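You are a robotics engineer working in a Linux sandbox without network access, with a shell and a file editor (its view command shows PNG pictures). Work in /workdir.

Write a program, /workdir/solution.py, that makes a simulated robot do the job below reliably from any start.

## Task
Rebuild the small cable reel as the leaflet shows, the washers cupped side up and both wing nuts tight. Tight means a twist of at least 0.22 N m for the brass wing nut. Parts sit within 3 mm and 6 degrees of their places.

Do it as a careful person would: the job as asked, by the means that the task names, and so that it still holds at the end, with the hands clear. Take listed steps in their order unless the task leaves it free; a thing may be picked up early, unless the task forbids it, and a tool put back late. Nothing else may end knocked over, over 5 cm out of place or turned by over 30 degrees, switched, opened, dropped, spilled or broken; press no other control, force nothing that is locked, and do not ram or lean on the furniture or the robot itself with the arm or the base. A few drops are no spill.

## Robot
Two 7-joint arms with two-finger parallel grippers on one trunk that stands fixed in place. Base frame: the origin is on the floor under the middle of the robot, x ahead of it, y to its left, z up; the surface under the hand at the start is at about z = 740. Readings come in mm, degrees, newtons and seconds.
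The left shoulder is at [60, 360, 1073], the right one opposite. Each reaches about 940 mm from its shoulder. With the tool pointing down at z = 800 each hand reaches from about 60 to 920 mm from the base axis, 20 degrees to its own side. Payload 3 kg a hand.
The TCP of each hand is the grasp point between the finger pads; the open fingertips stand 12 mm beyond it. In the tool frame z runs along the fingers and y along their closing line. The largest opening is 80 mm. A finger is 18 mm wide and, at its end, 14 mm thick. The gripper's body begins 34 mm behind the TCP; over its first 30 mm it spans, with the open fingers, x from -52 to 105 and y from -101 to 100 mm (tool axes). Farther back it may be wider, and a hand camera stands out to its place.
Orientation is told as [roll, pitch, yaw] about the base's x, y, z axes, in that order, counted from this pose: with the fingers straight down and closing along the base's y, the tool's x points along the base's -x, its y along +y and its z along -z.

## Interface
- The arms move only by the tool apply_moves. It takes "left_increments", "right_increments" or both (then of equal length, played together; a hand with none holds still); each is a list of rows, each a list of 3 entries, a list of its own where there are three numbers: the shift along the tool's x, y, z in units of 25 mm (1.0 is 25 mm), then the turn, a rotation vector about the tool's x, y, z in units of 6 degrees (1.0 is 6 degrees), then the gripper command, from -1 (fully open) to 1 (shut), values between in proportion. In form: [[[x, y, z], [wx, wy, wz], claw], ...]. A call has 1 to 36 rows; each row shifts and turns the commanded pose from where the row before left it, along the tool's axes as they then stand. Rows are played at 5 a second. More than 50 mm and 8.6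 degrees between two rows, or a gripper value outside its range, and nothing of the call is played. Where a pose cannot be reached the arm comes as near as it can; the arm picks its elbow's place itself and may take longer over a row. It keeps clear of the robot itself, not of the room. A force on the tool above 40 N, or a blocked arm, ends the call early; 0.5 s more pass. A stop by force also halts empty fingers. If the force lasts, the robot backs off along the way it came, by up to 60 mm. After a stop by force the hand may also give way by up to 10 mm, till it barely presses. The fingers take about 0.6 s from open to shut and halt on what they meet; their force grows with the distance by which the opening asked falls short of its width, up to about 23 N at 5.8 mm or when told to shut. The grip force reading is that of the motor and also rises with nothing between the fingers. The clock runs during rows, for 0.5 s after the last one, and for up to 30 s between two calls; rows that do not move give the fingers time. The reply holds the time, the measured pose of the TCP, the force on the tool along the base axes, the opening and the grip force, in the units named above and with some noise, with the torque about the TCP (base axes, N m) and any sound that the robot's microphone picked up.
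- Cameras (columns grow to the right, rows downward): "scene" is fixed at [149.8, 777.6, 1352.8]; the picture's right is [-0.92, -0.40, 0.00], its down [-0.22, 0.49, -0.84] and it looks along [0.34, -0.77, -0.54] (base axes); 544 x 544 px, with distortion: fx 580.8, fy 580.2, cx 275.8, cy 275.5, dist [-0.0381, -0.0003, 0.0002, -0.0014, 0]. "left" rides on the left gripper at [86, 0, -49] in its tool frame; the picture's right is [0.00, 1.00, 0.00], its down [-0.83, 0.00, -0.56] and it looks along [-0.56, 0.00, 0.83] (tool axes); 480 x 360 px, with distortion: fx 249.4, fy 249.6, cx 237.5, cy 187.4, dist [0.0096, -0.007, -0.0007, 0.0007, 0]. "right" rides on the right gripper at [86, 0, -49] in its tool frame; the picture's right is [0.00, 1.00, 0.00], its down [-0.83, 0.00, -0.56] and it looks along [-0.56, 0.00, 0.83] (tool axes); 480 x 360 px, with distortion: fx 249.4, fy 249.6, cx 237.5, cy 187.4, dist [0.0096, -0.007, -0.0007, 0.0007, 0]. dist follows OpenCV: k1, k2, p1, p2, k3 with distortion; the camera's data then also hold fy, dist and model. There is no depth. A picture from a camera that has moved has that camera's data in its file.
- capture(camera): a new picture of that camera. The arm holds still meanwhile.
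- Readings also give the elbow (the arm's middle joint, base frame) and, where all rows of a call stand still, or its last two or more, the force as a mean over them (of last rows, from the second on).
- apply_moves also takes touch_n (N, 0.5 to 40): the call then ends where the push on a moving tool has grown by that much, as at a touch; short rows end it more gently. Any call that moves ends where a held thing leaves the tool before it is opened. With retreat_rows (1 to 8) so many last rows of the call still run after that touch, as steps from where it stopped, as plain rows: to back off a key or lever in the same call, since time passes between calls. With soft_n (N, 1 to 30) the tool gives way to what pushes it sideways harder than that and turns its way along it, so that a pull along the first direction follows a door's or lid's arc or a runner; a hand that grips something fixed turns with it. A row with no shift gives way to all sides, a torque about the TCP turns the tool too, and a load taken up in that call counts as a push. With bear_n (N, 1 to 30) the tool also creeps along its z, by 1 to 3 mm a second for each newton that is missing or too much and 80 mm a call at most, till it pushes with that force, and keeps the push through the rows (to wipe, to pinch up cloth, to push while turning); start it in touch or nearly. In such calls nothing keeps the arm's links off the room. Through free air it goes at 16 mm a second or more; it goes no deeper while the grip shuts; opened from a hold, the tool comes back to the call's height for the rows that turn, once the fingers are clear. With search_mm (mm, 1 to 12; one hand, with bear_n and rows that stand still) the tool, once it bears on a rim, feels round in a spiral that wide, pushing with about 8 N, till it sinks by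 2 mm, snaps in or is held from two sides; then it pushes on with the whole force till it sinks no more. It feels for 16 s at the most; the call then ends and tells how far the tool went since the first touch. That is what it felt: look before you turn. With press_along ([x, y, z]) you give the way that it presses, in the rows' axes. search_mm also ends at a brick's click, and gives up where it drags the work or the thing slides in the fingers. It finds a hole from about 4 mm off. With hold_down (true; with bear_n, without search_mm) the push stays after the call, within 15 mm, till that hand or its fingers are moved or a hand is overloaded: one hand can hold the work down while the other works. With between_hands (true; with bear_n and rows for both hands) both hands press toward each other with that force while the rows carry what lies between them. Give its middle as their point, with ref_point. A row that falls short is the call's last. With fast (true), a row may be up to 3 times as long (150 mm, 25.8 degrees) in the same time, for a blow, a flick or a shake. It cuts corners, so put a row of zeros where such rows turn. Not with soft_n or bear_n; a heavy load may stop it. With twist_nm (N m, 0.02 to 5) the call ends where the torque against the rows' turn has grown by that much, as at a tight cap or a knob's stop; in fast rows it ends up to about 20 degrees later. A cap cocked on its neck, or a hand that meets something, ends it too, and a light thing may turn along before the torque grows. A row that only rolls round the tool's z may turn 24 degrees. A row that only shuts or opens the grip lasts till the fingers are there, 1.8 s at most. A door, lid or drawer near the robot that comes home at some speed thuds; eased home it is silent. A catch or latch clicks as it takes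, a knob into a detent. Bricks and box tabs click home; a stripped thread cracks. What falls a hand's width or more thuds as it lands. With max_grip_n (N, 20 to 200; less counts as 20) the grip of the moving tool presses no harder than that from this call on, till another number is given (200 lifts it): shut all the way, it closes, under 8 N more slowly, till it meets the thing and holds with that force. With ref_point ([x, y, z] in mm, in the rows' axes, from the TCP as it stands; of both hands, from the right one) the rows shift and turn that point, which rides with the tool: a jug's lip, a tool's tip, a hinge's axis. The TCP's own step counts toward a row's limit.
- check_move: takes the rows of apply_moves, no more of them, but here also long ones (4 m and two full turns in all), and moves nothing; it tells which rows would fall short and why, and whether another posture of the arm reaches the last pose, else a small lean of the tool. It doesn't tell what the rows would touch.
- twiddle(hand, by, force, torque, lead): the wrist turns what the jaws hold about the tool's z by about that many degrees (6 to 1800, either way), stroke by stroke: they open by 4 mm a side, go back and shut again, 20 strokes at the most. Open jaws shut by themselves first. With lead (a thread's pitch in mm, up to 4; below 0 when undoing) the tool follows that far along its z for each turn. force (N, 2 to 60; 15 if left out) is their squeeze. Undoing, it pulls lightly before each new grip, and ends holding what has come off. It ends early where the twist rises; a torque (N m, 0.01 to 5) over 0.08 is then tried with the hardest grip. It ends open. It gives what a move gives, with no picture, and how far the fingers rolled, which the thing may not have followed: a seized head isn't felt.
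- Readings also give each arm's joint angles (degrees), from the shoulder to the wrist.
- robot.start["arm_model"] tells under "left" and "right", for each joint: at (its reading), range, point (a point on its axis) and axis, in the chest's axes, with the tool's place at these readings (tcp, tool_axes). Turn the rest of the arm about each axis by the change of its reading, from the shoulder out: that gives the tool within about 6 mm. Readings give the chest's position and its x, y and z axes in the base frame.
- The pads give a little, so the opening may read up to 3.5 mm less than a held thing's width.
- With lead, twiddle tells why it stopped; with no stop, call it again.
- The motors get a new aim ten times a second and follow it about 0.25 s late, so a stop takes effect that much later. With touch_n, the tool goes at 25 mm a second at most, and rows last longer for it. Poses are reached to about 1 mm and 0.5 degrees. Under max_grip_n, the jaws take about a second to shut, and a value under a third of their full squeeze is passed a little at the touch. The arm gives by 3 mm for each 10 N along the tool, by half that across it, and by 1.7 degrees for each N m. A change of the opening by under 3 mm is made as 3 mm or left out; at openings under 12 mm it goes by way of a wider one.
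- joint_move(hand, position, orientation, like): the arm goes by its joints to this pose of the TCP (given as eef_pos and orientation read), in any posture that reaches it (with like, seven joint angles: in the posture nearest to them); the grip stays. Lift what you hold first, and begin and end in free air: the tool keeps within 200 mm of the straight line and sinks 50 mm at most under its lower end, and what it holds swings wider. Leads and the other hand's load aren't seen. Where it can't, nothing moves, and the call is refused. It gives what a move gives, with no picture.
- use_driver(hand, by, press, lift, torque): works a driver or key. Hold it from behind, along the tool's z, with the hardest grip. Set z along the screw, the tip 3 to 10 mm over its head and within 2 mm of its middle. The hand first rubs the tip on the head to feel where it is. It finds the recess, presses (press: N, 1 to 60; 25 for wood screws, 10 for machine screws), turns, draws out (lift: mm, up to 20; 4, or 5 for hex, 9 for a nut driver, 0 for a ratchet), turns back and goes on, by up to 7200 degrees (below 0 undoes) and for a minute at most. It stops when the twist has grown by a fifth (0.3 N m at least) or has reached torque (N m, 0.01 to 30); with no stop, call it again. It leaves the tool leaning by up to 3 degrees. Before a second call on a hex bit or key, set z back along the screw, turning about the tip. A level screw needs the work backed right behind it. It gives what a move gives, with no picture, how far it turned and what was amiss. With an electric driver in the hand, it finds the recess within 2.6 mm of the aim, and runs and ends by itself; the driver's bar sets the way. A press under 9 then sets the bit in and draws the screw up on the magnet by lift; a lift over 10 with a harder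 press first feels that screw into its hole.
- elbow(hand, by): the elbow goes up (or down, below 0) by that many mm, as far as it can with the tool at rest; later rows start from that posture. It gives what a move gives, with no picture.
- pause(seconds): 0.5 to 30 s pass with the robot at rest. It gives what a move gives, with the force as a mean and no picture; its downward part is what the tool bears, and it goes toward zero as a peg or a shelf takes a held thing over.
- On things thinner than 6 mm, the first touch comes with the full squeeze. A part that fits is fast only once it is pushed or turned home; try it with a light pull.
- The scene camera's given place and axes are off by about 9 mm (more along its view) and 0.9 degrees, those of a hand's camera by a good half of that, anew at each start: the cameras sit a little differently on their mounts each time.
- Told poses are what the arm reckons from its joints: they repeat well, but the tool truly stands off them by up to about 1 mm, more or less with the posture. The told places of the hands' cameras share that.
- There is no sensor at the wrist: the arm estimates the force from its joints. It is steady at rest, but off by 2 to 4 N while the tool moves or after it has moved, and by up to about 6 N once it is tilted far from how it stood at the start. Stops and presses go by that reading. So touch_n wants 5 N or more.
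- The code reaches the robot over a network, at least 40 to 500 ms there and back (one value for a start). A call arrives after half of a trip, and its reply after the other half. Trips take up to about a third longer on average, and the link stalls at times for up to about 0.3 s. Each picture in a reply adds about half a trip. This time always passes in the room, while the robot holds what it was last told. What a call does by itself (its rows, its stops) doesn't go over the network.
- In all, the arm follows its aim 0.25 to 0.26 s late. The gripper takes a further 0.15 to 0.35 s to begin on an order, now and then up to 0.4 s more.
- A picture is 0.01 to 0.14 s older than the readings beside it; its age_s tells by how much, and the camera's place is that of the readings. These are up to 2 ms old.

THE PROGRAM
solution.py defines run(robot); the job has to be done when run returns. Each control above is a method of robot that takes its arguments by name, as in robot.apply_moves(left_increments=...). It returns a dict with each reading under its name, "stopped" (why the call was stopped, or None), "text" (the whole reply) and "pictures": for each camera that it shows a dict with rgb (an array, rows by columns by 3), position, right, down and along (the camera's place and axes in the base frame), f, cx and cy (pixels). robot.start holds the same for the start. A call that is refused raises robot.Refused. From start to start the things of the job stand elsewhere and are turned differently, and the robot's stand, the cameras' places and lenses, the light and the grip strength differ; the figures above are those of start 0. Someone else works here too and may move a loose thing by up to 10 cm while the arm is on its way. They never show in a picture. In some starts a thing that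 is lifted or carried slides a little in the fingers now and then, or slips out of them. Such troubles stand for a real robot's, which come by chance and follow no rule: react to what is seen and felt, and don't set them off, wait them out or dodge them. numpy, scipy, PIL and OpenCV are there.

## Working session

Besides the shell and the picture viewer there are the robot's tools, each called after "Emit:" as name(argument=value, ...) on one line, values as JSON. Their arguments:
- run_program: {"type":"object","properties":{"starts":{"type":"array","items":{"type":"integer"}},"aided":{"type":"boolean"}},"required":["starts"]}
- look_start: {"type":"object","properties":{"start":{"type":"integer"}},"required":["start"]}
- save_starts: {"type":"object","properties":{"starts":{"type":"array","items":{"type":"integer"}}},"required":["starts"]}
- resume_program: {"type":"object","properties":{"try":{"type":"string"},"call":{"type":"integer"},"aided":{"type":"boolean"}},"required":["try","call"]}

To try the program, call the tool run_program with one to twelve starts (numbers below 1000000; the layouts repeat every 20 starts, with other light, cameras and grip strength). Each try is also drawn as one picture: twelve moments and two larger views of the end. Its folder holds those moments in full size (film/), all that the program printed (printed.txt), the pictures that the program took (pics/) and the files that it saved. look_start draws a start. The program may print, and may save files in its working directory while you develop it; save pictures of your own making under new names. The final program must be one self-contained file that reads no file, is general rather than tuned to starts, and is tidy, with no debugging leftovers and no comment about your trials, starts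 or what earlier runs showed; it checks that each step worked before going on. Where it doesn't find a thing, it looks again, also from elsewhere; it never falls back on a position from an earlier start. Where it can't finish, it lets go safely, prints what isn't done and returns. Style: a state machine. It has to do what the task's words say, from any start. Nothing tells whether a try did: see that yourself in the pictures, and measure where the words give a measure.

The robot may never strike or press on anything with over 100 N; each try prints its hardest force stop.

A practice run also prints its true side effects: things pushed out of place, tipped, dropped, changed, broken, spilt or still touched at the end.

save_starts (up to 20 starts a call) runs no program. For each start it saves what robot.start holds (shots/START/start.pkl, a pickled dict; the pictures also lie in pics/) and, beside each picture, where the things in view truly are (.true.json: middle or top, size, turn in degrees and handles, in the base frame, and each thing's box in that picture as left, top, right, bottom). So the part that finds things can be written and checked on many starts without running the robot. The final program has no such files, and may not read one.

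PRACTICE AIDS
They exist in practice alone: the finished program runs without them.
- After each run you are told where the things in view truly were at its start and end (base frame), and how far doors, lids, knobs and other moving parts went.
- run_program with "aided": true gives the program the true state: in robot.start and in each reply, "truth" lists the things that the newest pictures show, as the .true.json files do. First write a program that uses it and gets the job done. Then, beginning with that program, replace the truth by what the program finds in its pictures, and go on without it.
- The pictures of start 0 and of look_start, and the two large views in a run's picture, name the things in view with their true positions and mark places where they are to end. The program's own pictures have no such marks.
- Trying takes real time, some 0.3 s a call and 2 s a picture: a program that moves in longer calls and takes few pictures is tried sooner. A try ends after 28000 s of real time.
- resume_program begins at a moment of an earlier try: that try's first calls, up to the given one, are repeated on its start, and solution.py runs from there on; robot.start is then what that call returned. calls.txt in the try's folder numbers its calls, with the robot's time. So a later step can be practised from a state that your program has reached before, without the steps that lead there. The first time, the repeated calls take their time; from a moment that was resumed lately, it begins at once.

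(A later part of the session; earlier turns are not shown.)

```bash
cd /workdir; cmp solution.py final_v4.py && echo same; sed -n 775,850p runs/073_start411/log.txt | cut -c1-260
```

```text
same
   #463 capture right
  swing [ 0.08  0.05 -0.1 ] -0.05 0.77
   #464 t728.8 apply r n3 p[520.1,53.3,868.9] o[-0.3,0.0,137.9] F[0.6,1.0,12.0] T[-0.11,0.02,0.1] g14.8/26.7 j[43,27,-1,112,1,40,-97] e[221,-212,1315] 
  twist -1.5 0.16 [-0.3   1.2  -2.25] 0.5
   #465 t730.0 apply r n3 p[520.0,53.3,868.9] o[-0.3,-0.2,139.2] F[0.1,0.1,14.1] T[-0.16,0.23,0.14] g14.6/27.5 j[43,27,-1,112,1,40,-98] e[221,-212,1315] 
  twist -1.5 0.2 [-0.8   0.3  -0.15] 0.5
   #466 t731.1 apply r n3 p[520.0,53.3,868.9] o[-0.4,-0.1,140.5] F[0.7,0.7,14.3] T[-0.28,-0.06,-0.04] g14.3/26.7 j[43,27,-1,112,1,40,-99] e[222,-213,1316] 
  twist -1.5 0.02 [-0.2   0.9   0.05] 0.5
   #467 t733.0 apply r n3 p[518.5,51.7,868.7] o[0.1,-0.3,140.6] F[-0.6,0.2,-1.0] T[-0.03,-0.08,0.05] g14.1/27.1 j[42,27,0,113,1,40,-99] e[221,-214,1316] 
  stroke 18 0.03 [518.5  51.7 868.7] [-0.6  0.2 -1. ] 0.05 14.1 27.1
   #468 t735.0 apply r n1 p[518.8,51.7,869.5] o[0.1,-0.3,140.6] F[0.4,-0.8,-0.4] T[-0.07,0.16,0.09] g52.2/0.0 j[42,27,0,113,1,40,-99] e[221,-214,1316] 
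   #469 t736.4 apply r n4 p[519.0,51.7,914.6] o[0.1,-0.3,140.6] F[-0.2,-1.1,-1.8] T[-0.02,-0.15,-0.2] g52.2/0.0 j[44,23,-2,112,2,45,-100] e[204,-225,1333] 
   #470 t739.5 apply r n13 p[486.6,76.8,1048.3] o[-0.2,30.1,-155.9] F[0.3,0.1,-1.6] T[-0.07,-0.06,-0.06] g52.2/0.0 j[45,2,1,128,-28,23,-135] e[127,-291,1385] 
   #471 capture right
  reel located (array([-1.27, -2.62,  0.31]), -1.1893500157198673)
   #472 t745.9 apply r n25 p[526.0,58.6,941.9] o[0.1,4.4,41.5] F[0.7,-1.1,-0.3] T[0.05,0.09,0.02] g52.2/0.1 j[51,24,-10,105,5,56,-3] e[199,-211,1329] 
   #473 capture right
   #474 t749.3 apply r n13 p[515.8,58.7,942.8] o[0.4,4.0,131.5] F[-0.6,-0.6,0.3] T[-0.2,-0.14,-0.05] g52.2/0.0 j[40,21,3,110,-7,50,-84] e[201,-234,1340] 
   #475 capture right
  reel seen [0.34 0.85 0.02] 0.13 0.98
  nut on bolt [  0.39   0.32 -16.25] 0.45 167.56 62.28 0.061462812
STATE find_nut after call 475
   #476 t753.3 apply r n16 p[455.6,-198.0,993.8] o[0.2,19.5,21.8] F[-1.5,0.0,0.0] T[-0.09,-0.09,-0.13] g52.2/0.0 j[33,-4,-11,132,0,71,1] e[119,-340,1394] 
   #477 capture right
  board [ 503.21 -194.62  749.  ] -0.71 1.0
  nuts [array([ 395.64, -250.52,  756.48])]
STATE take_nut after call 477
   #478 t756.8 apply r n12 p[402.6,-244.5,832.0] o[0.2,4.5,18.1] F[2.3,-0.4,1.8] T[-0.02,0.14,-0.03] g52.2/0.0 j[36,2,-17,160,2,22,-1] e[148,-326,1386] 
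   #479 capture right
   #480 t760.1 apply r n13 p[393.7,-239.6,832.3] o[0.5,4.3,107.8] F[1.1,-0.4,0.0] T[0.05,0.01,-0.1] g52.2/0.0 j[33,1,-14,163,-14,17,-75] e[142,-331,1388] 
   #481 capture right
  nut found [(array([ 395.57, -249.27,  757.08]), 92, -20)] 0.033906285
  nut grip 90.08 [ 393.59 -254.93  761.43] 0.0 37.01 2.0 lay_nut
   #482 t763.0 apply r n8 p[393.0,-251.4,794.3] o[0.4,0.2,70.0] F[-0.5,-0.1,0.5] T[-0.09,-0.04,-0.15] g46.2/0.1 j[33,10,-11,163,14,8,-62] e[180,-302,1371] 
   #483 capture right
  nut seen [ 0.42  0.54 -0.28] 0.028369268
   #484 t764.5 apply r n4 p[394.0,-253.8,779.7] o[0.0,-0.1,70.1] F[-0.7,-1.6,0.5] T[0.08,-0.03,-0.02] g46.2/0.0 j[29,13,-7,162,18,5,-65] e[197,-296,1362] 
   #485 t767.3 apply r n10 p[394.6,-254.5,761.6] o[0.0,0.0,70.5] F[0.8,-0.7,1.8] T[0.07,0.05,-0.11] g46.2/0.0 j[24,17,-2,161,20,2,-68] e[219,-292,1350] {'touch_n': 5.0}
      >> stopped in row 10 (right hand): the force on the tool passed its limit at 40 N (the readings are from after the stop); the commanded pose is now the measured one
   #486 t768.5 apply r n3 p[394.7,-258.3,761.3] o[0.0,-0.1,70.5] F[1.4,1.3,3.3] T[-0.15,0.08,-0.08] g46.1/0.0 j[23,17,-2,161,19,2,-68] e[220,-294,1350] 
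  down [ 0.7  -3.91 -0.13]
   #487 t770.1 apply r n1 p[394.7,-258.3,761.3] o[0.0,-0.1,70.4] F[0.8,1.0,5.0] T[-0.2,0.01,-0.01] g36.0/26.6 j[23,17,-2,161,19,2,-68] e[220,-294,1350] 
  gap 36.0
   #488 t771.7 apply r n5 p[394.4,-258.7,785.8] o[0.0,0.0,70.4] F[0.6,-0.3,-0.4] T[-0.1,0.14,-0.08] g36.0/27.0 j[29,12,-8,163,16,6,-65] e[191,-301,1366] 
STATE lay_nut after call 488
   #489 capture right
   NEW 489 brass wing nut [ 397. -251.  781.] -18.0 90
  held nut [-20.37  -0.68   4.44] [ 1.   -0.    0.02] [ 0.   -0.94 -0.35] 0.069193676
  put 2.37 [ 519.05 -206.84  796.89] [ -0.   1. 100.] 402.4 0.73
  check every row is in reach
   #491 t774.2 apply r n8 p[518.9,-206.9,847.1] o[0.1,0.0,99.8] F[1.3,-0.3,0.6] T[-0.08,0.04,-0.02] g36.0/27.1 j[33,14,-14,140,7,27,-86] e[198,-293,1362] 
   #492 t775.4 apply r n3 p[518.7,-206.8,847.0] o[0.0,1.0,100.3] F[0.3,-1.4,-0.2] T[-0.05,0.01,0.05] g36.0/27.3 j[34,14,-14,140,5,27,-85] e[197,-292,1361] 
   #493 t777.2 apply r n6 p[519.0,-206.7,815.5] o[0.1,1.0,99.7] F[-0.1,-0.4,1.8] T[-0.07,0.05,-0.01] g36.0/27.5 j[33,18,-13,140,8,22,-86] e[219,-280,1347] 
   #494 t780.5 apply r n14 p[519.3,-206.9,796.9] o[-0.2,1.0,100.1] F[0.7,-0.8,0.3] T[0.0,-0.01,0.07] g36.0/26.8 j[33,22,-13,139,11,20,-89] e[230,-271,1337] {'touch_n': 5.0}
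      >> stopped in row 14 (right hand): the force on the tool passed its limit at 40 N (the readings are from after the stop); the commanded pose is now the measured one
  down [ 0.25 -0.06  0.01]
   #495 t781.4 apply r n1 p[519.2,-207.0,796.9] o[-0.2,1.0,100.1] F[0.7,-1.2,0.5] T[0.05,0.0,0.07] g51.9/0.1 j[33,22,-13,139,11,20,-89] e[230,-271,1337] 
   #496 t783.2 apply r n6 p[519.4,-207.3,856.5] o[-0.2,1.0,100.1] F[-0.6,0.0,0.3] T[-0.04,-0.08,-0.14] g51.9/0.1 j[35,12,-16,141,5,28,-85] e[191,-295,1365] 
STATE take_nut after call 496
   #497 t786.4 apply r n13 p[525.1,-194.6,866.7] o[0.1,4.0,19.8] F[1.0,0.4,-0.6] T[-0.14,0.09,-0.08] g51.9/0.1 j[47,14,-26,136,11,36,-8] e[189,-277,1362] 
   #498 capture right
   NEW 498 brass wing nut [ 517. -199.  791.] 11.0 90
   #499 t789.8 apply r n13 p[516.1,-189.6,867.0] o[0.0,4.2,109.5] F[0.5,-1.5,-0.3] T[0.1,0.02,-0.08] g51.9/0.0 j[36,11,-14,140,-3,30,-85] e[184,-295,1368] 
   #500 capture right
  nut found [(array([ 517.27, -199.32,  792.4 ]), 90, 11)] 0.04499157
  nut grip -26.43 [ 517.82 -206.22  794.08] 34.68 38.6 10.0 stand_nut
   #501 t793.1 apply r n11 p[509.3,-222.3,820.0] o[-26.1,-23.8,112.0] F[0.5,-1.3,0.0] T[-0.02,-0.1,0.02] g48.0/0.1 j[12,16,5,142,100,23,-185] e[221,-319,1354] 
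   #502 capture right
  nut seen [ 1.67  1.75 -1.55] 0.2980492
   #503 t794.5 apply r n3 p[510.2,-219.5,815.7] o[-26.1,-23.8,111.5] F[1.0,0.1,0.4] T[-0.1,0.02,0.02] g48.0/0.0 j[12,17,5,142,101,22,-186] e[225,-317,1351] 
   #504 t797.7 apply r n13 p[517.5,-206.1,794.7] o[-26.0,-23.3,111.5] F[0.7,-0.5,-1.0] T[-0.04,0.02,0.03] g48.0/0.0 j[13,22,5,138,106,21,-190] e[246,-308,1336] {'touch_n': 5.0}
  down [-0.32  0.12  0.62]
   #505 t799.3 apply r n1 p[517.4,-206.1,794.7] o[-26.0,-23.2,112.0] F[-0.6,0.0,-0.9] T[-0.13,-0.06,0.1] g37.8/26.9 j[13,22,5,138,105,22,-190] e[246,-308,1336] 
  gap 37.8
   #506 t800.9 apply r n5 p[515.1,-211.6,817.6] o[-26.0,-23.2,112.0] F[1.2,-0.7,-1.9] T[0.0,0.07,0.11] g37.8/26.7 j[13,17,5,140,100,22,-185] e[227,-314,1350] 
STATE stand_nut after call 506
```

```bash
cd /workdir && grep -n "STATE\|  twist" runs/073_start411/log.txt | cut -c1-100 | tail -90
```

```text
1067:  twist 8 0.03 [-1.6  -1.1   1.15] 0.1
1069:  twist 8 0.1 [-0.8   1.6  -0.45] 0.0
1077:  twist 0 -0.03 [-3.3  -5.2  -3.75] 1.6
1079:  twist 0 -0.04 [-3.8  -3.9  -1.85] 1.6
1083:  twist 8 0.0 [-1.   -1.3  -2.05] 1.3
1085:  twist 8 0.03 [ 0.3  -3.3  -0.15] 1.1
1087:  twist 8 0.01 [ 0.1  -2.7  -1.65] 1.0
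1089:  twist 8 0.05 [-0.8  -4.7   1.05] 0.8
1091:  twist 8 0.03 [ 1.    0.9  -1.15] 0.8
1093:  twist 8 0.02 [ 1.2  -0.1  -1.55] 0.7
1095:  twist 8 0.06 [-0.5  -4.9   1.15] 0.7
1097:  twist 8 0.04 [-1.4  -0.7   0.25] 0.6
1099:  twist 8 0.0 [-1.    0.4  -0.75] 0.5
1101:  twist 8 0.07 [-0.9  -4.5   0.45] 0.4
1103:  twist 8 -0.01 [-0.8   0.   -1.45] 0.4
1105:  twist 8 -0.02 [-0.4  -2.7  -0.65] 0.4
1107:  twist 8 0.05 [-0.9  -1.7   0.85] 0.3
1109:  twist 8 0.02 [-1.1  -1.9   0.25] 0.3
1111:  twist 8 0.02 [-0.1  -1.    0.45] 0.1
1113:  twist 8 -0.11 [ 0.1  -1.6  -2.05] 0.1
1115:  twist 8 -0.08 [ 0.7  -1.1  -0.15] 0.1
1117:  twist 8 0.03 [-0.5  -2.2   1.05] 0.0
1125:  twist 0 -0.05 [-2.9  -3.5  -3.85] 1.6
1127:  twist 0 -0.06 [-1.8  -1.6  -0.95] 1.6
1131:  twist 8 0.08 [-3.5  -1.9  -1.35] 1.3
1133:  twist 8 -0.01 [1.4  1.   0.15] 1.1
1135:  twist 8 0.09 [-1.   -2.4   0.25] 1.0
1137:  twist 8 -0.01 [ 0.3  -1.2   0.75] 0.8
1139:  twist 8 0.12 [-0.9  -2.3  -1.95] 0.6
1141:  twist 8 0.03 [-0.7  -2.7  -1.05] 0.2
1143:  twist 8 0.01 [ 3.5  -2.6  -1.65] 0.0
1151:  twist 0 0.01 [-2.7  -3.2  -3.75] 1.5
1153:  twist 0 0.01 [-3.2  -4.1  -1.65] 1.5
1157:  twist 8 0.0 [-0.4  -2.7  -3.05] 1.1
1159:  twist 8 0.02 [-2.1   0.4  -2.85] 0.4
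1161:  twist 8 0.03 [-2.6  -4.6  -1.35] 0.0
1169:  twist 0 -0.06 [-2.7 -3.6 -4. ] 1.6
1171:  twist 0 0.01 [-3.6 -3.4 -0.7] 1.3
1175:  twist 8 0.02 [-2.2 -3.3 -1. ] 1.2
1177:  twist 8 0.0 [-1.9 -1.9 -0.9] 0.7
1179:  twist 8 0.02 [-2.5 -3.2 -0.5] 0.5
1181:  twist 8 0.15 [ 2.  -0.6 -3.1] 0.2
1185:  twist 4 0.12 [-1.8 -0.7  1.7] 0.2
1187:  twist 8 0.16 [-2.5 -2.6 -1.9] 0.1
1191:  twist 4 0.21 [-0.8  0.   1.1] 0.1
1195:  twist 4 0.17 [-0.5 -0.1 -1.8] 0.1
1199:  twist 4 0.1 [-2.6  0.2  1.2] 0.1
1201:  twist 8 -0.06 [ 0.9  1.2 -0.7] 0.1
1203:  twist 8 -0.01 [-3.  -0.9  0.8] 0.1
1205:  twist 8 -0.06 [ 2.6  1.  -1.3] 0.1
1207:  twist 8 0.02 [-2.  -1.9  1. ] 0.0
1215:  twist 0 0.09 [-3.3  -3.7  -3.75] 1.6
1217:  twist 0 0.09 [-4.1  -4.1  -1.95] 1.5
1221:  twist 8 0.25 [-3.6  -1.8  -2.55] 0.7
1225:  twist 4 0.17 [-2.3   0.1  -1.35] 0.7
1229:  twist 4 0.2 [ 0.   -1.2  -1.95] 0.6
1233:  twist 4 0.13 [-2.   -1.9   1.95] 0.4
1235:  twist 8 0.41 [-0.1  -0.2  -0.95] 0.3
1239:  twist 4 0.4 [ 0.1  -0.8  -0.45] 0.2
1243:  twist 4 0.46 [-0.5  -1.   -0.25] 0.1
1247:  twist -1.5 0.24 [-0.4   1.1  -1.85] 0.0
1249:  twist -1.5 0.07 [-0.8  -2.2  -0.05] 0.0
1263:STATE tighten after call 758
1275:  twist 0 0.0 [-3.5  -3.6  -2.95] 1.5
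1277:  twist 0 0.01 [-4.2  -4.2  -0.95] 1.5
1281:  twist 8 0.04 [-0.6  -1.5  -4.25] 0.6
1283:  twist 8 -0.04 [-2.1  -5.    0.95] 0.6
1285:  twist 8 0.06 [ 1.6  -2.2  -3.35] 0.6
1287:  twist 8 0.36 [ 1.1  -4.6  -0.35] 0.6
1291:  twist 4 0.5 [ 1.1  -0.7   1.85] 0.5
1295:  twist 4 0.42 [-2.   -2.9   0.85] 0.5
1299:  twist -1.5 0.31 [-1.9  -0.6  -2.85] 0.5
1301:  twist -1.5 0.19 [-0.7  -3.6  -1.15] 0.5
1303:  twist -1.5 0.09 [-3.1  -0.6   1.25] 0.5
1319:  twist 0 0.08 [-2.8  -2.9  -4.95] 1.6
1321:  twist 0 0.08 [-3.9  -2.8  -1.45] 1.2
1325:  twist 8 0.05 [-1.5   0.3  -4.25] -0.2
1333:  twist 0 -0.08 [-3.  -3.9 -3.4] 1.6
1335:  twist 0 -0.08 [-3.7 -4.4 -1.6] 1.6
1339:  twist 8 -0.19 [-2.2 -1.9 -1.5] 0.4
1341:  twist 8 0.06 [-0.1 -2.1 -2.6] -0.1
1349:  twist 0 -0.17 [-3.3  -3.6  -3.55] 1.5
1351:  twist 0 -0.17 [-4.   -4.1  -1.55] 1.5
1355:  twist 8 -0.05 [-2.7  -3.4  -2.55] 0.7
1357:  twist 8 0.38 [-2.9  -2.2  -3.75] 0.3
1361:  twist 4 0.53 [-2.3  -2.3  -1.05] 0.2
1365:  twist 4 0.34 [-0.1  -2.9   0.55] -0.2
1370:  twist -1.5 0.1 [-0.4  -2.5  -1.35] -0.3
1375:STATE finish after call 825
1392:STATE None after call 836
```

```bash
cd /workdir && cmp solution.py final_v4.py && echo "final build in place" && grep -c "dbg\|truth\|open(" solution.py
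```

```text
final build in place
0
```

Emit:
run_program(starts=[521,523,525,527,529,531,533,535,537,538])

```text
start 521: the program ran to its end; ended at 1426 s after 870 calls; force stops 0; side effects: none; picture: runs/074_start521/film.png
truly, at the start (base frame, mm): bolted reel flange middle [568.0, 22.0, 803.0], turned -95.0 degrees; reel stave middle [477.0, 373.0, 801.0], turned 12.0 degrees; reel stave middle [491.0, 307.0, 801.0], turned 12.0 degrees; reel stave middle [505.0, 240.0, 801.0], turned 12.0 degrees; reel stave middle [594.0, 398.0, 801.0], turned 12.0 degrees; reel stave middle [608.0, 332.0, 801.0], turned 12.0 degrees; reel stave middle [622.0, 265.0, 801.0], turned 12.0 degrees; loose reel flange middle [598.0, -234.0, 790.0], turned -82.0 degrees; cupped washer middle [432.0, -174.0, 761.0], turned -82.0 degrees; cupped washer middle [439.0, -225.0, 761.0], turned -82.0 degrees; brass wing nut middle [463.0, -297.0, 757.0], turned -34.0 degrees; brass wing nut middle [525.0, -340.0, 757.0], turned 143.0 degrees; stave board middle [549.0, 319.0, 750.0], turned -78.0 degrees; leaflet middle [854.0, -38.0, 873.0], turned -91.0 degrees; flange board middle [554.0, -240.0, 762.0], turned -82.0 degrees
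truly, at the end (base frame, mm): bolted reel flange middle [578.0, 39.0, 803.0], turned -111.0 degrees; reel stave middle [615.0, -6.0, 797.0], turned 129.0 degrees; reel stave middle [521.0, 30.0, 797.0], turned 9.0 degrees; reel stave middle [599.0, 93.0, 797.0], turned -111.0 degrees; reel stave middle [635.0, 48.0, 797.0], turned -171.0 degrees; reel stave middle [558.0, -15.0, 797.0], turned -111.0 degrees; reel stave middle [542.0, 84.0, 797.0], turned -51.0 degrees; loose reel flange middle [578.0, 40.0, 843.0], turned -111.0 degrees; cupped washer middle [566.0, 8.0, 851.0], turned -118.0 degrees; cupped washer middle [590.0, 71.0, 851.0], turned -111.0 degrees; brass wing nut middle [566.0, 7.0, 861.0], turned -39.0 degrees; brass wing nut middle [591.0, 71.0, 861.0], turned -71.0 degrees; flange board middle [553.0, -242.0, 762.0], turned -83.0 degrees; stave board middle [549.0, 319.0, 750.0], turned -78.0 degrees
The reel is rebuilt and both wing nuts are tight.

start 523: the program ran to its end; ended at 1259 s after 717 calls; force stops 0; side effects: none; picture: runs/074_start523/film.png
truly, at the start (base frame, mm): bolted reel flange middle [615.0, 16.0, 803.0], turned -177.0 degrees; reel stave middle [580.0, 351.0, 801.0], turned 13.0 degrees; reel stave middle [596.0, 285.0, 801.0], turned 13.0 degrees; reel stave middle [612.0, 219.0, 801.0], turned 13.0 degrees; reel stave middle [697.0, 379.0, 801.0], turned 13.0 degrees; reel stave middle [713.0, 313.0, 801.0], turned 13.0 degrees; reel stave middle [729.0, 247.0, 801.0], turned 13.0 degrees; loose reel flange middle [679.0, -261.0, 790.0], turned -90.0 degrees; cupped washer middle [522.0, -180.0, 761.0], turned -90.0 degrees; cupped washer middle [522.0, -232.0, 761.0], turned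 -90.0 degrees; brass wing nut middle [522.0, -288.0, 762.0], turned 0.0 degrees; brass wing nut middle [651.0, -377.0, 748.0], turned 158.0 degrees; stave board middle [654.0, 299.0, 750.0], turned -77.0 degrees; flange board middle [634.0, -261.0, 762.0], turned -90.0 degrees; leaflet middle [947.0, 38.0, 873.0], turned -90.0 degrees
truly, at the end (base frame, mm): bolted reel flange middle [619.0, 20.0, 803.0], turned 178.0 degrees; reel stave middle [587.0, -28.0, 797.0], turned -122.0 degrees; reel stave middle [592.0, 72.0, 797.0], turned -62.0 degrees; reel stave middle [676.0, 18.0, 797.0], turned 178.0 degrees; reel stave middle [645.0, -31.0, 797.0], turned -62.0 degrees; reel stave middle [560.0, 23.0, 797.0], turned -2.0 degrees; reel stave middle [649.0, 69.0, 797.0], turned -123.0 degrees; loose reel flange middle [618.0, 21.0, 843.0], turned 178.0 degrees; cupped washer middle [585.0, 22.0, 851.0], turned -112.0 degrees; cupped washer middle [653.0, 19.0, 851.0], turned -107.0 degrees; brass wing nut middle [585.0, 21.0, 861.0], turned -40.0 degrees; brass wing nut middle [653.0, 19.0, 861.0], turned -68.0 degrees; flange board middle [634.0, -261.0, 762.0], turned -90.0 degrees; stave board middle [654.0, 299.0, 750.0], turned -77.0 degrees
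The reel is rebuilt and both wing nuts are tight.

start 525: the program ran to its end; ended at 1446 s after 783 calls; force stops 0; side effects: none; picture: runs/074_start525/film.png
truly, at the start (base frame, mm): bolted reel flange middle [429.0, -28.0, 803.0], turned -24.0 degrees; reel stave middle [415.0, 357.0, 801.0], turned -7.0 degrees; reel stave middle [407.0, 289.0, 801.0], turned -7.0 degrees; reel stave middle [399.0, 221.0, 801.0], turned -7.0 degrees; reel stave middle [534.0, 343.0, 801.0], turned -7.0 degrees; reel stave middle [526.0, 275.0, 801.0], turned -7.0 degrees; reel stave middle [519.0, 208.0, 801.0], turned -7.0 degrees; loose reel flange middle [481.0, -335.0, 790.0], turned -104.0 degrees; cupped washer middle [348.0, -218.0, 761.0], turned -104.0 degrees; cupped washer middle [336.0, -269.0, 761.0], turned -104.0 degrees; brass wing nut middle [369.0, -395.0, 757.0], turned -129.0 degrees; brass wing nut middle [360.0, -326.0, 757.0], turned -180.0 degrees; stave board middle [467.0, 282.0, 750.0], turned -97.0 degrees; flange board middle [438.0, -324.0, 762.0], turned -104.0 degrees; leaflet middle [745.0, -95.0, 873.0], turned -93.0 degrees
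truly, at the end (base frame, mm): bolted reel flange middle [423.0, -37.0, 803.0], turned -33.0 degrees; reel stave middle [371.0, -64.0, 797.0], turned 27.0 degrees; reel stave middle [425.0, 20.0, 797.0], turned -93.0 degrees; reel stave middle [471.0, -68.0, 797.0], turned 147.0 degrees; reel stave middle [419.0, -95.0, 797.0], turned -93.0 degrees; reel stave middle [374.0, -6.0, 797.0], turned -34.0 degrees; reel stave middle [474.0, -11.0, 797.0], turned -153.0 degrees; loose reel flange middle [422.0, -37.0, 843.0], turned -33.0 degrees; cupped washer middle [394.0, -20.0, 851.0], turned -120.0 degrees; cupped washer middle [451.0, -56.0, 851.0], turned -119.0 degrees; brass wing nut middle [394.0, -19.0, 861.0], turned -77.0 degrees; brass wing nut middle [451.0, -56.0, 861.0], turned -37.0 degrees; flange board middle [438.0, -324.0, 762.0], turned -104.0 degrees; stave board middle [467.0, 282.0, 750.0], turned -97.0 degrees; leaflet middle [745.0, -95.0, 873.0], turned -93.0 degrees
take_stave: the left hand did not get through: stopped in row 4 (left hand): the held thing left the tool; the commanded pose is now the measured one
check_staves: the left hand did not get through: stopped in row 5 (left hand): the held thing left the tool; the commanded pose is now the measured one
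The reel is rebuilt and both wing nuts are tight.

start 527: the program ran to its end; ended at 1538 s after 861 calls; force stops 0; side effects: none; picture: runs/074_start527/film.png
truly, at the start (base frame, mm): bolted reel flange middle [465.0, 36.0, 803.0], turned -150.0 degrees; reel stave middle [397.0, 408.0, 801.0], turned -11.0 degrees; reel stave middle [384.0, 341.0, 801.0], turned -11.0 degrees; reel stave middle [372.0, 274.0, 801.0], turned -11.0 degrees; reel stave middle [515.0, 385.0, 801.0], turned -11.0 degrees; reel stave middle [502.0, 319.0, 801.0], turned -11.0 degrees; reel stave middle [490.0, 252.0, 801.0], turned -11.0 degrees; loose reel flange middle [511.0, -265.0, 790.0], turned -91.0 degrees; cupped washer middle [355.0, -181.0, 761.0], turned -91.0 degrees; cupped washer middle [354.0, -233.0, 761.0], turned -91.0 degrees; brass wing nut middle [365.0, -324.0, 757.0], turned -45.0 degrees; brass wing nut middle [418.0, -353.0, 757.0], turned -20.0 degrees; stave board middle [443.0, 330.0, 750.0], turned -101.0 degrees; flange board middle [466.0, -264.0, 762.0], turned -91.0 degrees; leaflet middle [744.0, 85.0, 873.0], turned -91.0 degrees
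truly, at the end (base frame, mm): bolted reel flange middle [464.0, 36.0, 803.0], turned -158.0 degrees; reel stave middle [509.0, 0.0, 797.0], turned 142.0 degrees; reel stave middle [410.0, 14.0, 797.0], turned 22.0 degrees; reel stave middle [471.0, 94.0, 797.0], turned -98.0 degrees; reel stave middle [456.0, -21.0, 797.0], turned -98.0 degrees; reel stave middle [418.0, 72.0, 797.0], turned -38.0 degrees; reel stave middle [517.0, 58.0, 797.0], turned -158.0 degrees; loose reel flange middle [463.0, 36.0, 843.0], turned -158.0 degrees; cupped washer middle [433.0, 23.0, 851.0], turned -115.0 degrees; cupped washer middle [495.0, 49.0, 851.0], turned -44.0 degrees; brass wing nut middle [432.0, 23.0, 861.0], turned -28.0 degrees; brass wing nut middle [495.0, 49.0, 861.0], turned -62.0 degrees; flange board middle [466.0, -259.0, 762.0], turned -90.0 degrees; stave board middle [443.0, 330.0, 750.0], turned -101.0 degrees
set_washer: the washer is not to be seen in the fingers
set_washer: the washer is not to be seen in the fingers
set_washer: the washer is not to be seen in the fingers
take_nut: the fingers met something over the wing nut
The reel is rebuilt and both wing nuts are tight.

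start 529: the program ran to its end; ended at 1279 s after 721 calls; force stops 0; side effects: none; picture: runs/074_start529/film.png
truly, at the start (base frame, mm): bolted reel flange middle [430.0, 15.0, 803.0], turned 177.0 degrees; reel stave middle [385.0, 395.0, 801.0], turned -7.0 degrees; reel stave middle [376.0, 327.0, 801.0], turned -7.0 degrees; reel stave middle [368.0, 260.0, 801.0], turned -7.0 degrees; reel stave middle [504.0, 380.0, 801.0], turned -7.0 degrees; reel stave middle [496.0, 313.0, 801.0], turned -7.0 degrees; reel stave middle [487.0, 245.0, 801.0], turned -7.0 degrees; loose reel flange middle [469.0, -263.0, 790.0], turned -79.0 degrees; cupped washer middle [300.0, -212.0, 761.0], turned -79.0 degrees; cupped washer middle [309.0, -263.0, 761.0], turned -79.0 degrees; brass wing nut middle [331.0, -352.0, 757.0], turned -70.0 degrees; brass wing nut middle [394.0, -373.0, 757.0], turned -55.0 degrees; stave board middle [436.0, 320.0, 750.0], turned -97.0 degrees; leaflet middle [738.0, 150.0, 873.0], turned -95.0 degrees; flange board middle [425.0, -272.0, 762.0], turned -79.0 degrees
truly, at the end (base frame, mm): bolted reel flange middle [438.0, 17.0, 803.0], turned 171.0 degrees; reel stave middle [459.0, -37.0, 797.0], turned -69.0 degrees; reel stave middle [381.0, 26.0, 797.0], turned -9.0 degrees; reel stave middle [474.0, 63.0, 797.0], turned -129.0 degrees; reel stave middle [402.0, -28.0, 797.0], turned -129.0 degrees; reel stave middle [417.0, 71.0, 797.0], turned -69.0 degrees; reel stave middle [495.0, 8.0, 797.0], turned 171.0 degrees; loose reel flange middle [438.0, 17.0, 843.0], turned -8.0 degrees; cupped washer middle [404.0, 23.0, 851.0], turned -101.0 degrees; cupped washer middle [471.0, 11.0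, 851.0], turned -88.0 degrees; brass wing nut middle [404.0, 23.0, 861.0], turned -82.0 degrees; brass wing nut middle [472.0, 12.0, 861.0], turned -28.0 degrees; flange board middle [425.0, -272.0, 762.0], turned -79.0 degrees; stave board middle [436.0, 320.0, 750.0], turned -97.0 degrees; leaflet middle [738.0, 150.0, 873.0], turned -95.0 degrees
The reel is rebuilt and both wing nuts are tight.

start 531: the program ran to its end; ended at 1623 s after 897 calls; force stops 0; side effects: none; picture: runs/074_start531/film.png
truly, at the start (base frame, mm): bolted reel flange middle [506.0, 104.0, 803.0], turned 116.0 degrees; reel stave middle [426.0, 449.0, 801.0], turned -2.0 degrees; reel stave middle [424.0, 381.0, 801.0], turned -2.0 degrees; reel stave middle [421.0, 313.0, 801.0], turned -2.0 degrees; reel stave middle [546.0, 444.0, 801.0], turned -2.0 degrees; reel stave middle [543.0, 376.0, 801.0], turned -2.0 degrees; reel stave middle [541.0, 308.0, 801.0], turned -2.0 degrees; loose reel flange middle [547.0, -195.0, 790.0], turned -91.0 degrees; cupped washer middle [392.0, -110.0, 761.0], turned -91.0 degrees; cupped washer middle [391.0, -162.0, 761.0], turned -91.0 degrees; brass wing nut middle [468.0, -285.0, 757.0], turned 73.0 degrees; brass wing nut middle [397.0, -250.0, 757.0], turned -20.0 degrees; stave board middle [483.0, 379.0, 750.0], turned -92.0 degrees; flange board middle [502.0, -194.0, 762.0], turned -91.0 degrees; leaflet middle [804.0, 115.0, 873.0], turned -97.0 degrees
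truly, at the end (base frame, mm): bolted reel flange middle [500.0, 84.0, 803.0], turned 107.0 degrees; reel stave middle [460.0, 41.0, 797.0], turned 47.0 degrees; reel stave middle [483.0, 139.0, 797.0], turned -73.0 degrees; reel stave middle [556.0, 71.0, 797.0], turned 167.0 degrees; reel stave middle [443.0, 96.0, 797.0], turned -13.0 degrees; reel stave middle [539.0, 126.0, 797.0], turned -133.0 degrees; reel stave middle [517.0, 28.0, 797.0], turned -73.0 degrees; loose reel flange middle [499.0, 84.0, 843.0], turned -73.0 degrees; cupped washer middle [489.0, 116.0, 851.0], turned -120.0 degrees; cupped washer middle [510.0, 51.0, 851.0], turned -114.0 degrees; brass wing nut middle [510.0, 51.0, 861.0], turned -11.0 degrees; brass wing nut middle [490.0, 116.0, 861.0], turned -76.0 degrees; flange board middle [502.0, -194.0, 762.0], turned -91.0 degrees; stave board middle [483.0, 379.0, 750.0], turned -92.0 degrees
The reel is rebuilt and both wing nuts are tight.

start 533: the program ran to its end; ended at 1612 s after 899 calls; force stops 0; side effects: none; picture: runs/074_start533/film.png
truly, at the start (base frame, mm): bolted reel flange middle [541.0, 10.0, 803.0], turned -174.0 degrees; reel stave middle [504.0, 387.0, 801.0], turned -3.0 degrees; reel stave middle [501.0, 319.0, 801.0], turned -3.0 degrees; reel stave middle [498.0, 251.0, 801.0], turned -3.0 degrees; reel stave middle [624.0, 382.0, 801.0], turned -3.0 degrees; reel stave middle [621.0, 314.0, 801.0], turned -3.0 degrees; reel stave middle [618.0, 246.0, 801.0], turned -3.0 degrees; loose reel flange middle [578.0, -236.0, 790.0], turned -85.0 degrees; cupped washer middle [419.0, -219.0, 761.0], turned -85.0 degrees; brass wing nut middle [423.0, -275.0, 762.0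], turned 5.0 degrees; brass wing nut middle [428.0, -329.0, 762.0], turned 5.0 degrees; stave board middle [561.0, 317.0, 750.0], turned -93.0 degrees; flange board middle [533.0, -240.0, 762.0], turned -85.0 degrees; leaflet middle [820.0, -41.0, 873.0], turned -86.0 degrees
truly, at the end (base frame, mm): bolted reel flange middle [544.0, 8.0, 803.0], turned -179.0 degrees; reel stave middle [515.0, -43.0, 797.0], turned 61.0 degrees; reel stave middle [485.0, 7.0, 797.0], turned 1.0 degrees; reel stave middle [601.0, 9.0, 797.0], turned -179.0 degrees; reel stave middle [513.0, 57.0, 797.0], turned -59.0 degrees; reel stave middle [573.0, -42.0, 797.0], turned -59.0 degrees; reel stave middle [571.0, 58.0, 797.0], turned -119.0 degrees; loose reel flange middle [543.0, 8.0, 843.0], turned -179.0 degrees; cupped washer middle [510.0, 8.0, 851.0], turned -110.0 degrees; brass wing nut middle [578.0, 8.0, 861.0], turned -83.0 degrees; brass wing nut middle [510.0, 7.0, 861.0], turned -40.0 degrees; flange board middle [533.0, -240.0, 762.0], turned -85.0 degrees; stave board middle [561.0, 317.0, 750.0], turned -93.0 degrees
set_stave: the left hand did not get through: stopped in row 10 (left hand): the held thing left the tool; the commanded pose is now the measured one
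take_stave: the left hand did not get through: stopped in row 4 (left hand): the held thing left the tool; the commanded pose is now the measured one
check_staves: the left hand did not get through: stopped in row 6 (left hand): the held thing left the tool; the commanded pose is now the measured one
set_stave: the left hand did not get through: stopped in row 9 (left hand): the held thing left the tool; the commanded pose is now the measured one
take_stave: the left hand did not get through: stopped in row 4 (left hand): the held thing left the tool; the commanded pose is now the measured one
The reel is rebuilt and both wing nuts are tight.

start 535: the program ran to its end; ended at 1406 s after 769 calls; force stops 0; side effects: none; picture: runs/074_start535/film.png
truly, at the start (base frame, mm): bolted reel flange middle [454.0, -19.0, 803.0], turned 108.0 degrees; reel stave middle [364.0, 325.0, 801.0], turned 1.0 degrees; reel stave middle [364.0, 257.0, 801.0], turned 1.0 degrees; reel stave middle [365.0, 189.0, 801.0], turned 1.0 degrees; reel stave middle [484.0, 326.0, 801.0], turned 1.0 degrees; reel stave middle [484.0, 258.0, 801.0], turned 1.0 degrees; reel stave middle [485.0, 190.0, 801.0], turned 1.0 degrees; loose reel flange middle [506.0, -303.0, 790.0], turned -97.0 degrees; cupped washer middle [361.0, -201.0, 761.0], turned -97.0 degrees; cupped washer middle [354.0, -253.0, 761.0], turned -97.0 degrees; brass wing nut middle [370.0, -405.0, 748.0], turned 80.0 degrees; brass wing nut middle [418.0, -393.0, 757.0], turned 8.0 degrees; stave board middle [424.0, 258.0, 750.0], turned -89.0 degrees; flange board middle [461.0, -297.0, 762.0], turned -97.0 degrees; leaflet middle [755.0, -31.0, 873.0], turned -91.0 degrees
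truly, at the end (base frame, mm): bolted reel flange middle [453.0, -11.0, 803.0], turned 100.0 degrees; reel stave middle [409.0, -48.0, 797.0], turned 40.0 degrees; reel stave middle [443.0, 46.0, 797.0], turned -80.0 degrees; reel stave middle [508.0, -31.0, 797.0], turned 160.0 degrees; reel stave middle [399.0, 9.0, 797.0], turned -20.0 degrees; reel stave middle [498.0, 27.0, 797.0], turned -140.0 degrees; reel stave middle [463.0, -68.0, 797.0], turned -80.0 degrees; loose reel flange middle [453.0, -11.0, 843.0], turned -80.0 degrees; cupped washer middle [447.0, 23.0, 851.0], turned -123.0 degrees; cupped washer middle [458.0, -45.0, 851.0], turned -115.0 degrees; brass wing nut middle [447.0, 22.0, 861.0], turned -85.0 degrees; brass wing nut middle [459.0, -45.0, 861.0], turned -21.0 degrees; flange board middle [461.0, -297.0, 762.0], turned -97.0 degrees; stave board middle [424.0, 258.0, 750.0], turned -89.0 degrees; leaflet middle [755.0, -31.0, 873.0], turned -91.0 degrees
The reel is rebuilt and both wing nuts are tight.

start 537: the program ran to its end; ended at 1316 s after 768 calls; force stops 0; side effects: none; picture: runs/074_start537/film.png
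truly, at the start (base frame, mm): bolted reel flange middle [502.0, 104.0, 803.0], turned 116.0 degrees; reel stave middle [442.0, 454.0, 801.0], turned -1.0 degrees; reel stave middle [441.0, 386.0, 801.0], turned -1.0 degrees; reel stave middle [439.0, 318.0, 801.0], turned -1.0 degrees; reel stave middle [562.0, 452.0, 801.0], turned -1.0 degrees; reel stave middle [561.0, 384.0, 801.0], turned -1.0 degrees; reel stave middle [559.0, 316.0, 801.0], turned -1.0 degrees; loose reel flange middle [531.0, -185.0, 790.0], turned -87.0 degrees; cupped washer middle [369.0, -112.0, 761.0], turned -87.0 degrees; cupped washer middle [372.0, -164.0, 761.0], turned -87.0 degrees; brass wing nut middle [420.0, -263.0, 757.0], turned 67.0 degrees; stave board middle [501.0, 385.0, 750.0], turned -91.0 degrees; flange board middle [486.0, -187.0, 762.0], turned -87.0 degrees; leaflet middle [802.0, 108.0, 873.0], turned -87.0 degrees
truly, at the end (base frame, mm): bolted reel flange middle [499.0, 120.0, 803.0], turned 99.0 degrees; reel stave middle [454.0, 84.0, 797.0], turned 39.0 degrees; reel stave middle [490.0, 178.0, 797.0], turned -81.0 degrees; reel stave middle [553.0, 100.0, 797.0], turned 158.0 degrees; reel stave middle [445.0, 141.0, 797.0], turned -21.0 degrees; reel stave middle [544.0, 157.0, 797.0], turned -141.0 degrees; reel stave middle [508.0, 64.0, 797.0], turned -81.0 degrees; loose reel flange middle [499.0, 121.0, 843.0], turned -81.0 degrees; cupped washer middle [493.0, 154.0, 851.0], turned -125.0 degrees; cupped washer middle [505.0, 87.0, 851.0], turned -119.0 degrees; brass wing nut middle [494.0, 154.0, 861.0], turned -87.0 degrees; brass wing nut middle [504.0, 87.0, 861.0], turned -20.0 degrees; flange board middle [486.0, -188.0, 762.0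], turned -87.0 degrees; stave board middle [501.0, 385.0, 750.0], turned -91.0 degrees
The reel is rebuilt and both wing nuts are tight.

start 538: the program ran to its end; ended at 1320 s after 776 calls; force stops 0; side effects: none; picture: runs/074_start538/film.png
truly, at the start (base frame, mm): bolted reel flange middle [483.0, -88.0, 803.0], turned 31.0 degrees; reel stave middle [359.0, 265.0, 801.0], turned 3.0 degrees; reel stave middle [363.0, 197.0, 801.0], turned 3.0 degrees; reel stave middle [366.0, 129.0, 801.0], turned 3.0 degrees; reel stave middle [479.0, 271.0, 801.0], turned 3.0 degrees; reel stave middle [482.0, 203.0, 801.0], turned 3.0 degrees; reel stave middle [486.0, 136.0, 801.0], turned 3.0 degrees; loose reel flange middle [476.0, -367.0, 790.0], turned -94.0 degrees; cupped washer middle [325.0, -274.0, 761.0], turned -94.0 degrees; cupped washer middle [321.0, -326.0, 761.0], turned -94.0 degrees; brass wing nut middle [439.0, -481.0, 748.0], turned -166.0 degrees; brass wing nut middle [339.0, -437.0, 757.0], turned 30.0 degrees; flange board middle [431.0, -364.0, 762.0], turned -94.0 degrees; leaflet middle [756.0, 10.0, 873.0], turned -96.0 degrees; stave board middle [422.0, 200.0, 750.0], turned -87.0 degrees
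truly, at the end (base frame, mm): bolted reel flange middle [477.0, -86.0, 803.0], turned 25.0 degrees; reel stave middle [525.0, -119.0, 797.0], turned 145.0 degrees; reel stave middle [425.0, -110.0, 797.0], turned 26.0 degrees; reel stave middle [482.0, -28.0, 797.0], turned -95.0 degrees; reel stave middle [472.0, -143.0, 797.0], turned -95.0 degrees; reel stave middle [429.0, -52.0, 797.0], turned -35.0 degrees; reel stave middle [530.0, -61.0, 797.0], turned -155.0 degrees; loose reel flange middle [477.0, -85.0, 843.0], turned -155.0 degrees; cupped washer middle [447.0, -100.0, 851.0], turned -117.0 degrees; cupped washer middle [508.0, -70.0, 851.0], turned -106.0 degrees; brass wing nut middle [508.0, -71.0, 861.0], turned -95.0 degrees; brass wing nut middle [447.0, -100.0, 861.0], turned -36.0 degrees; flange board middle [431.0, -363.0, 762.0], turned -94.0 degrees; stave board middle [422.0, 200.0, 750.0], turned -87.0 degrees
The reel is rebuilt and both wing nuts are tight.
```

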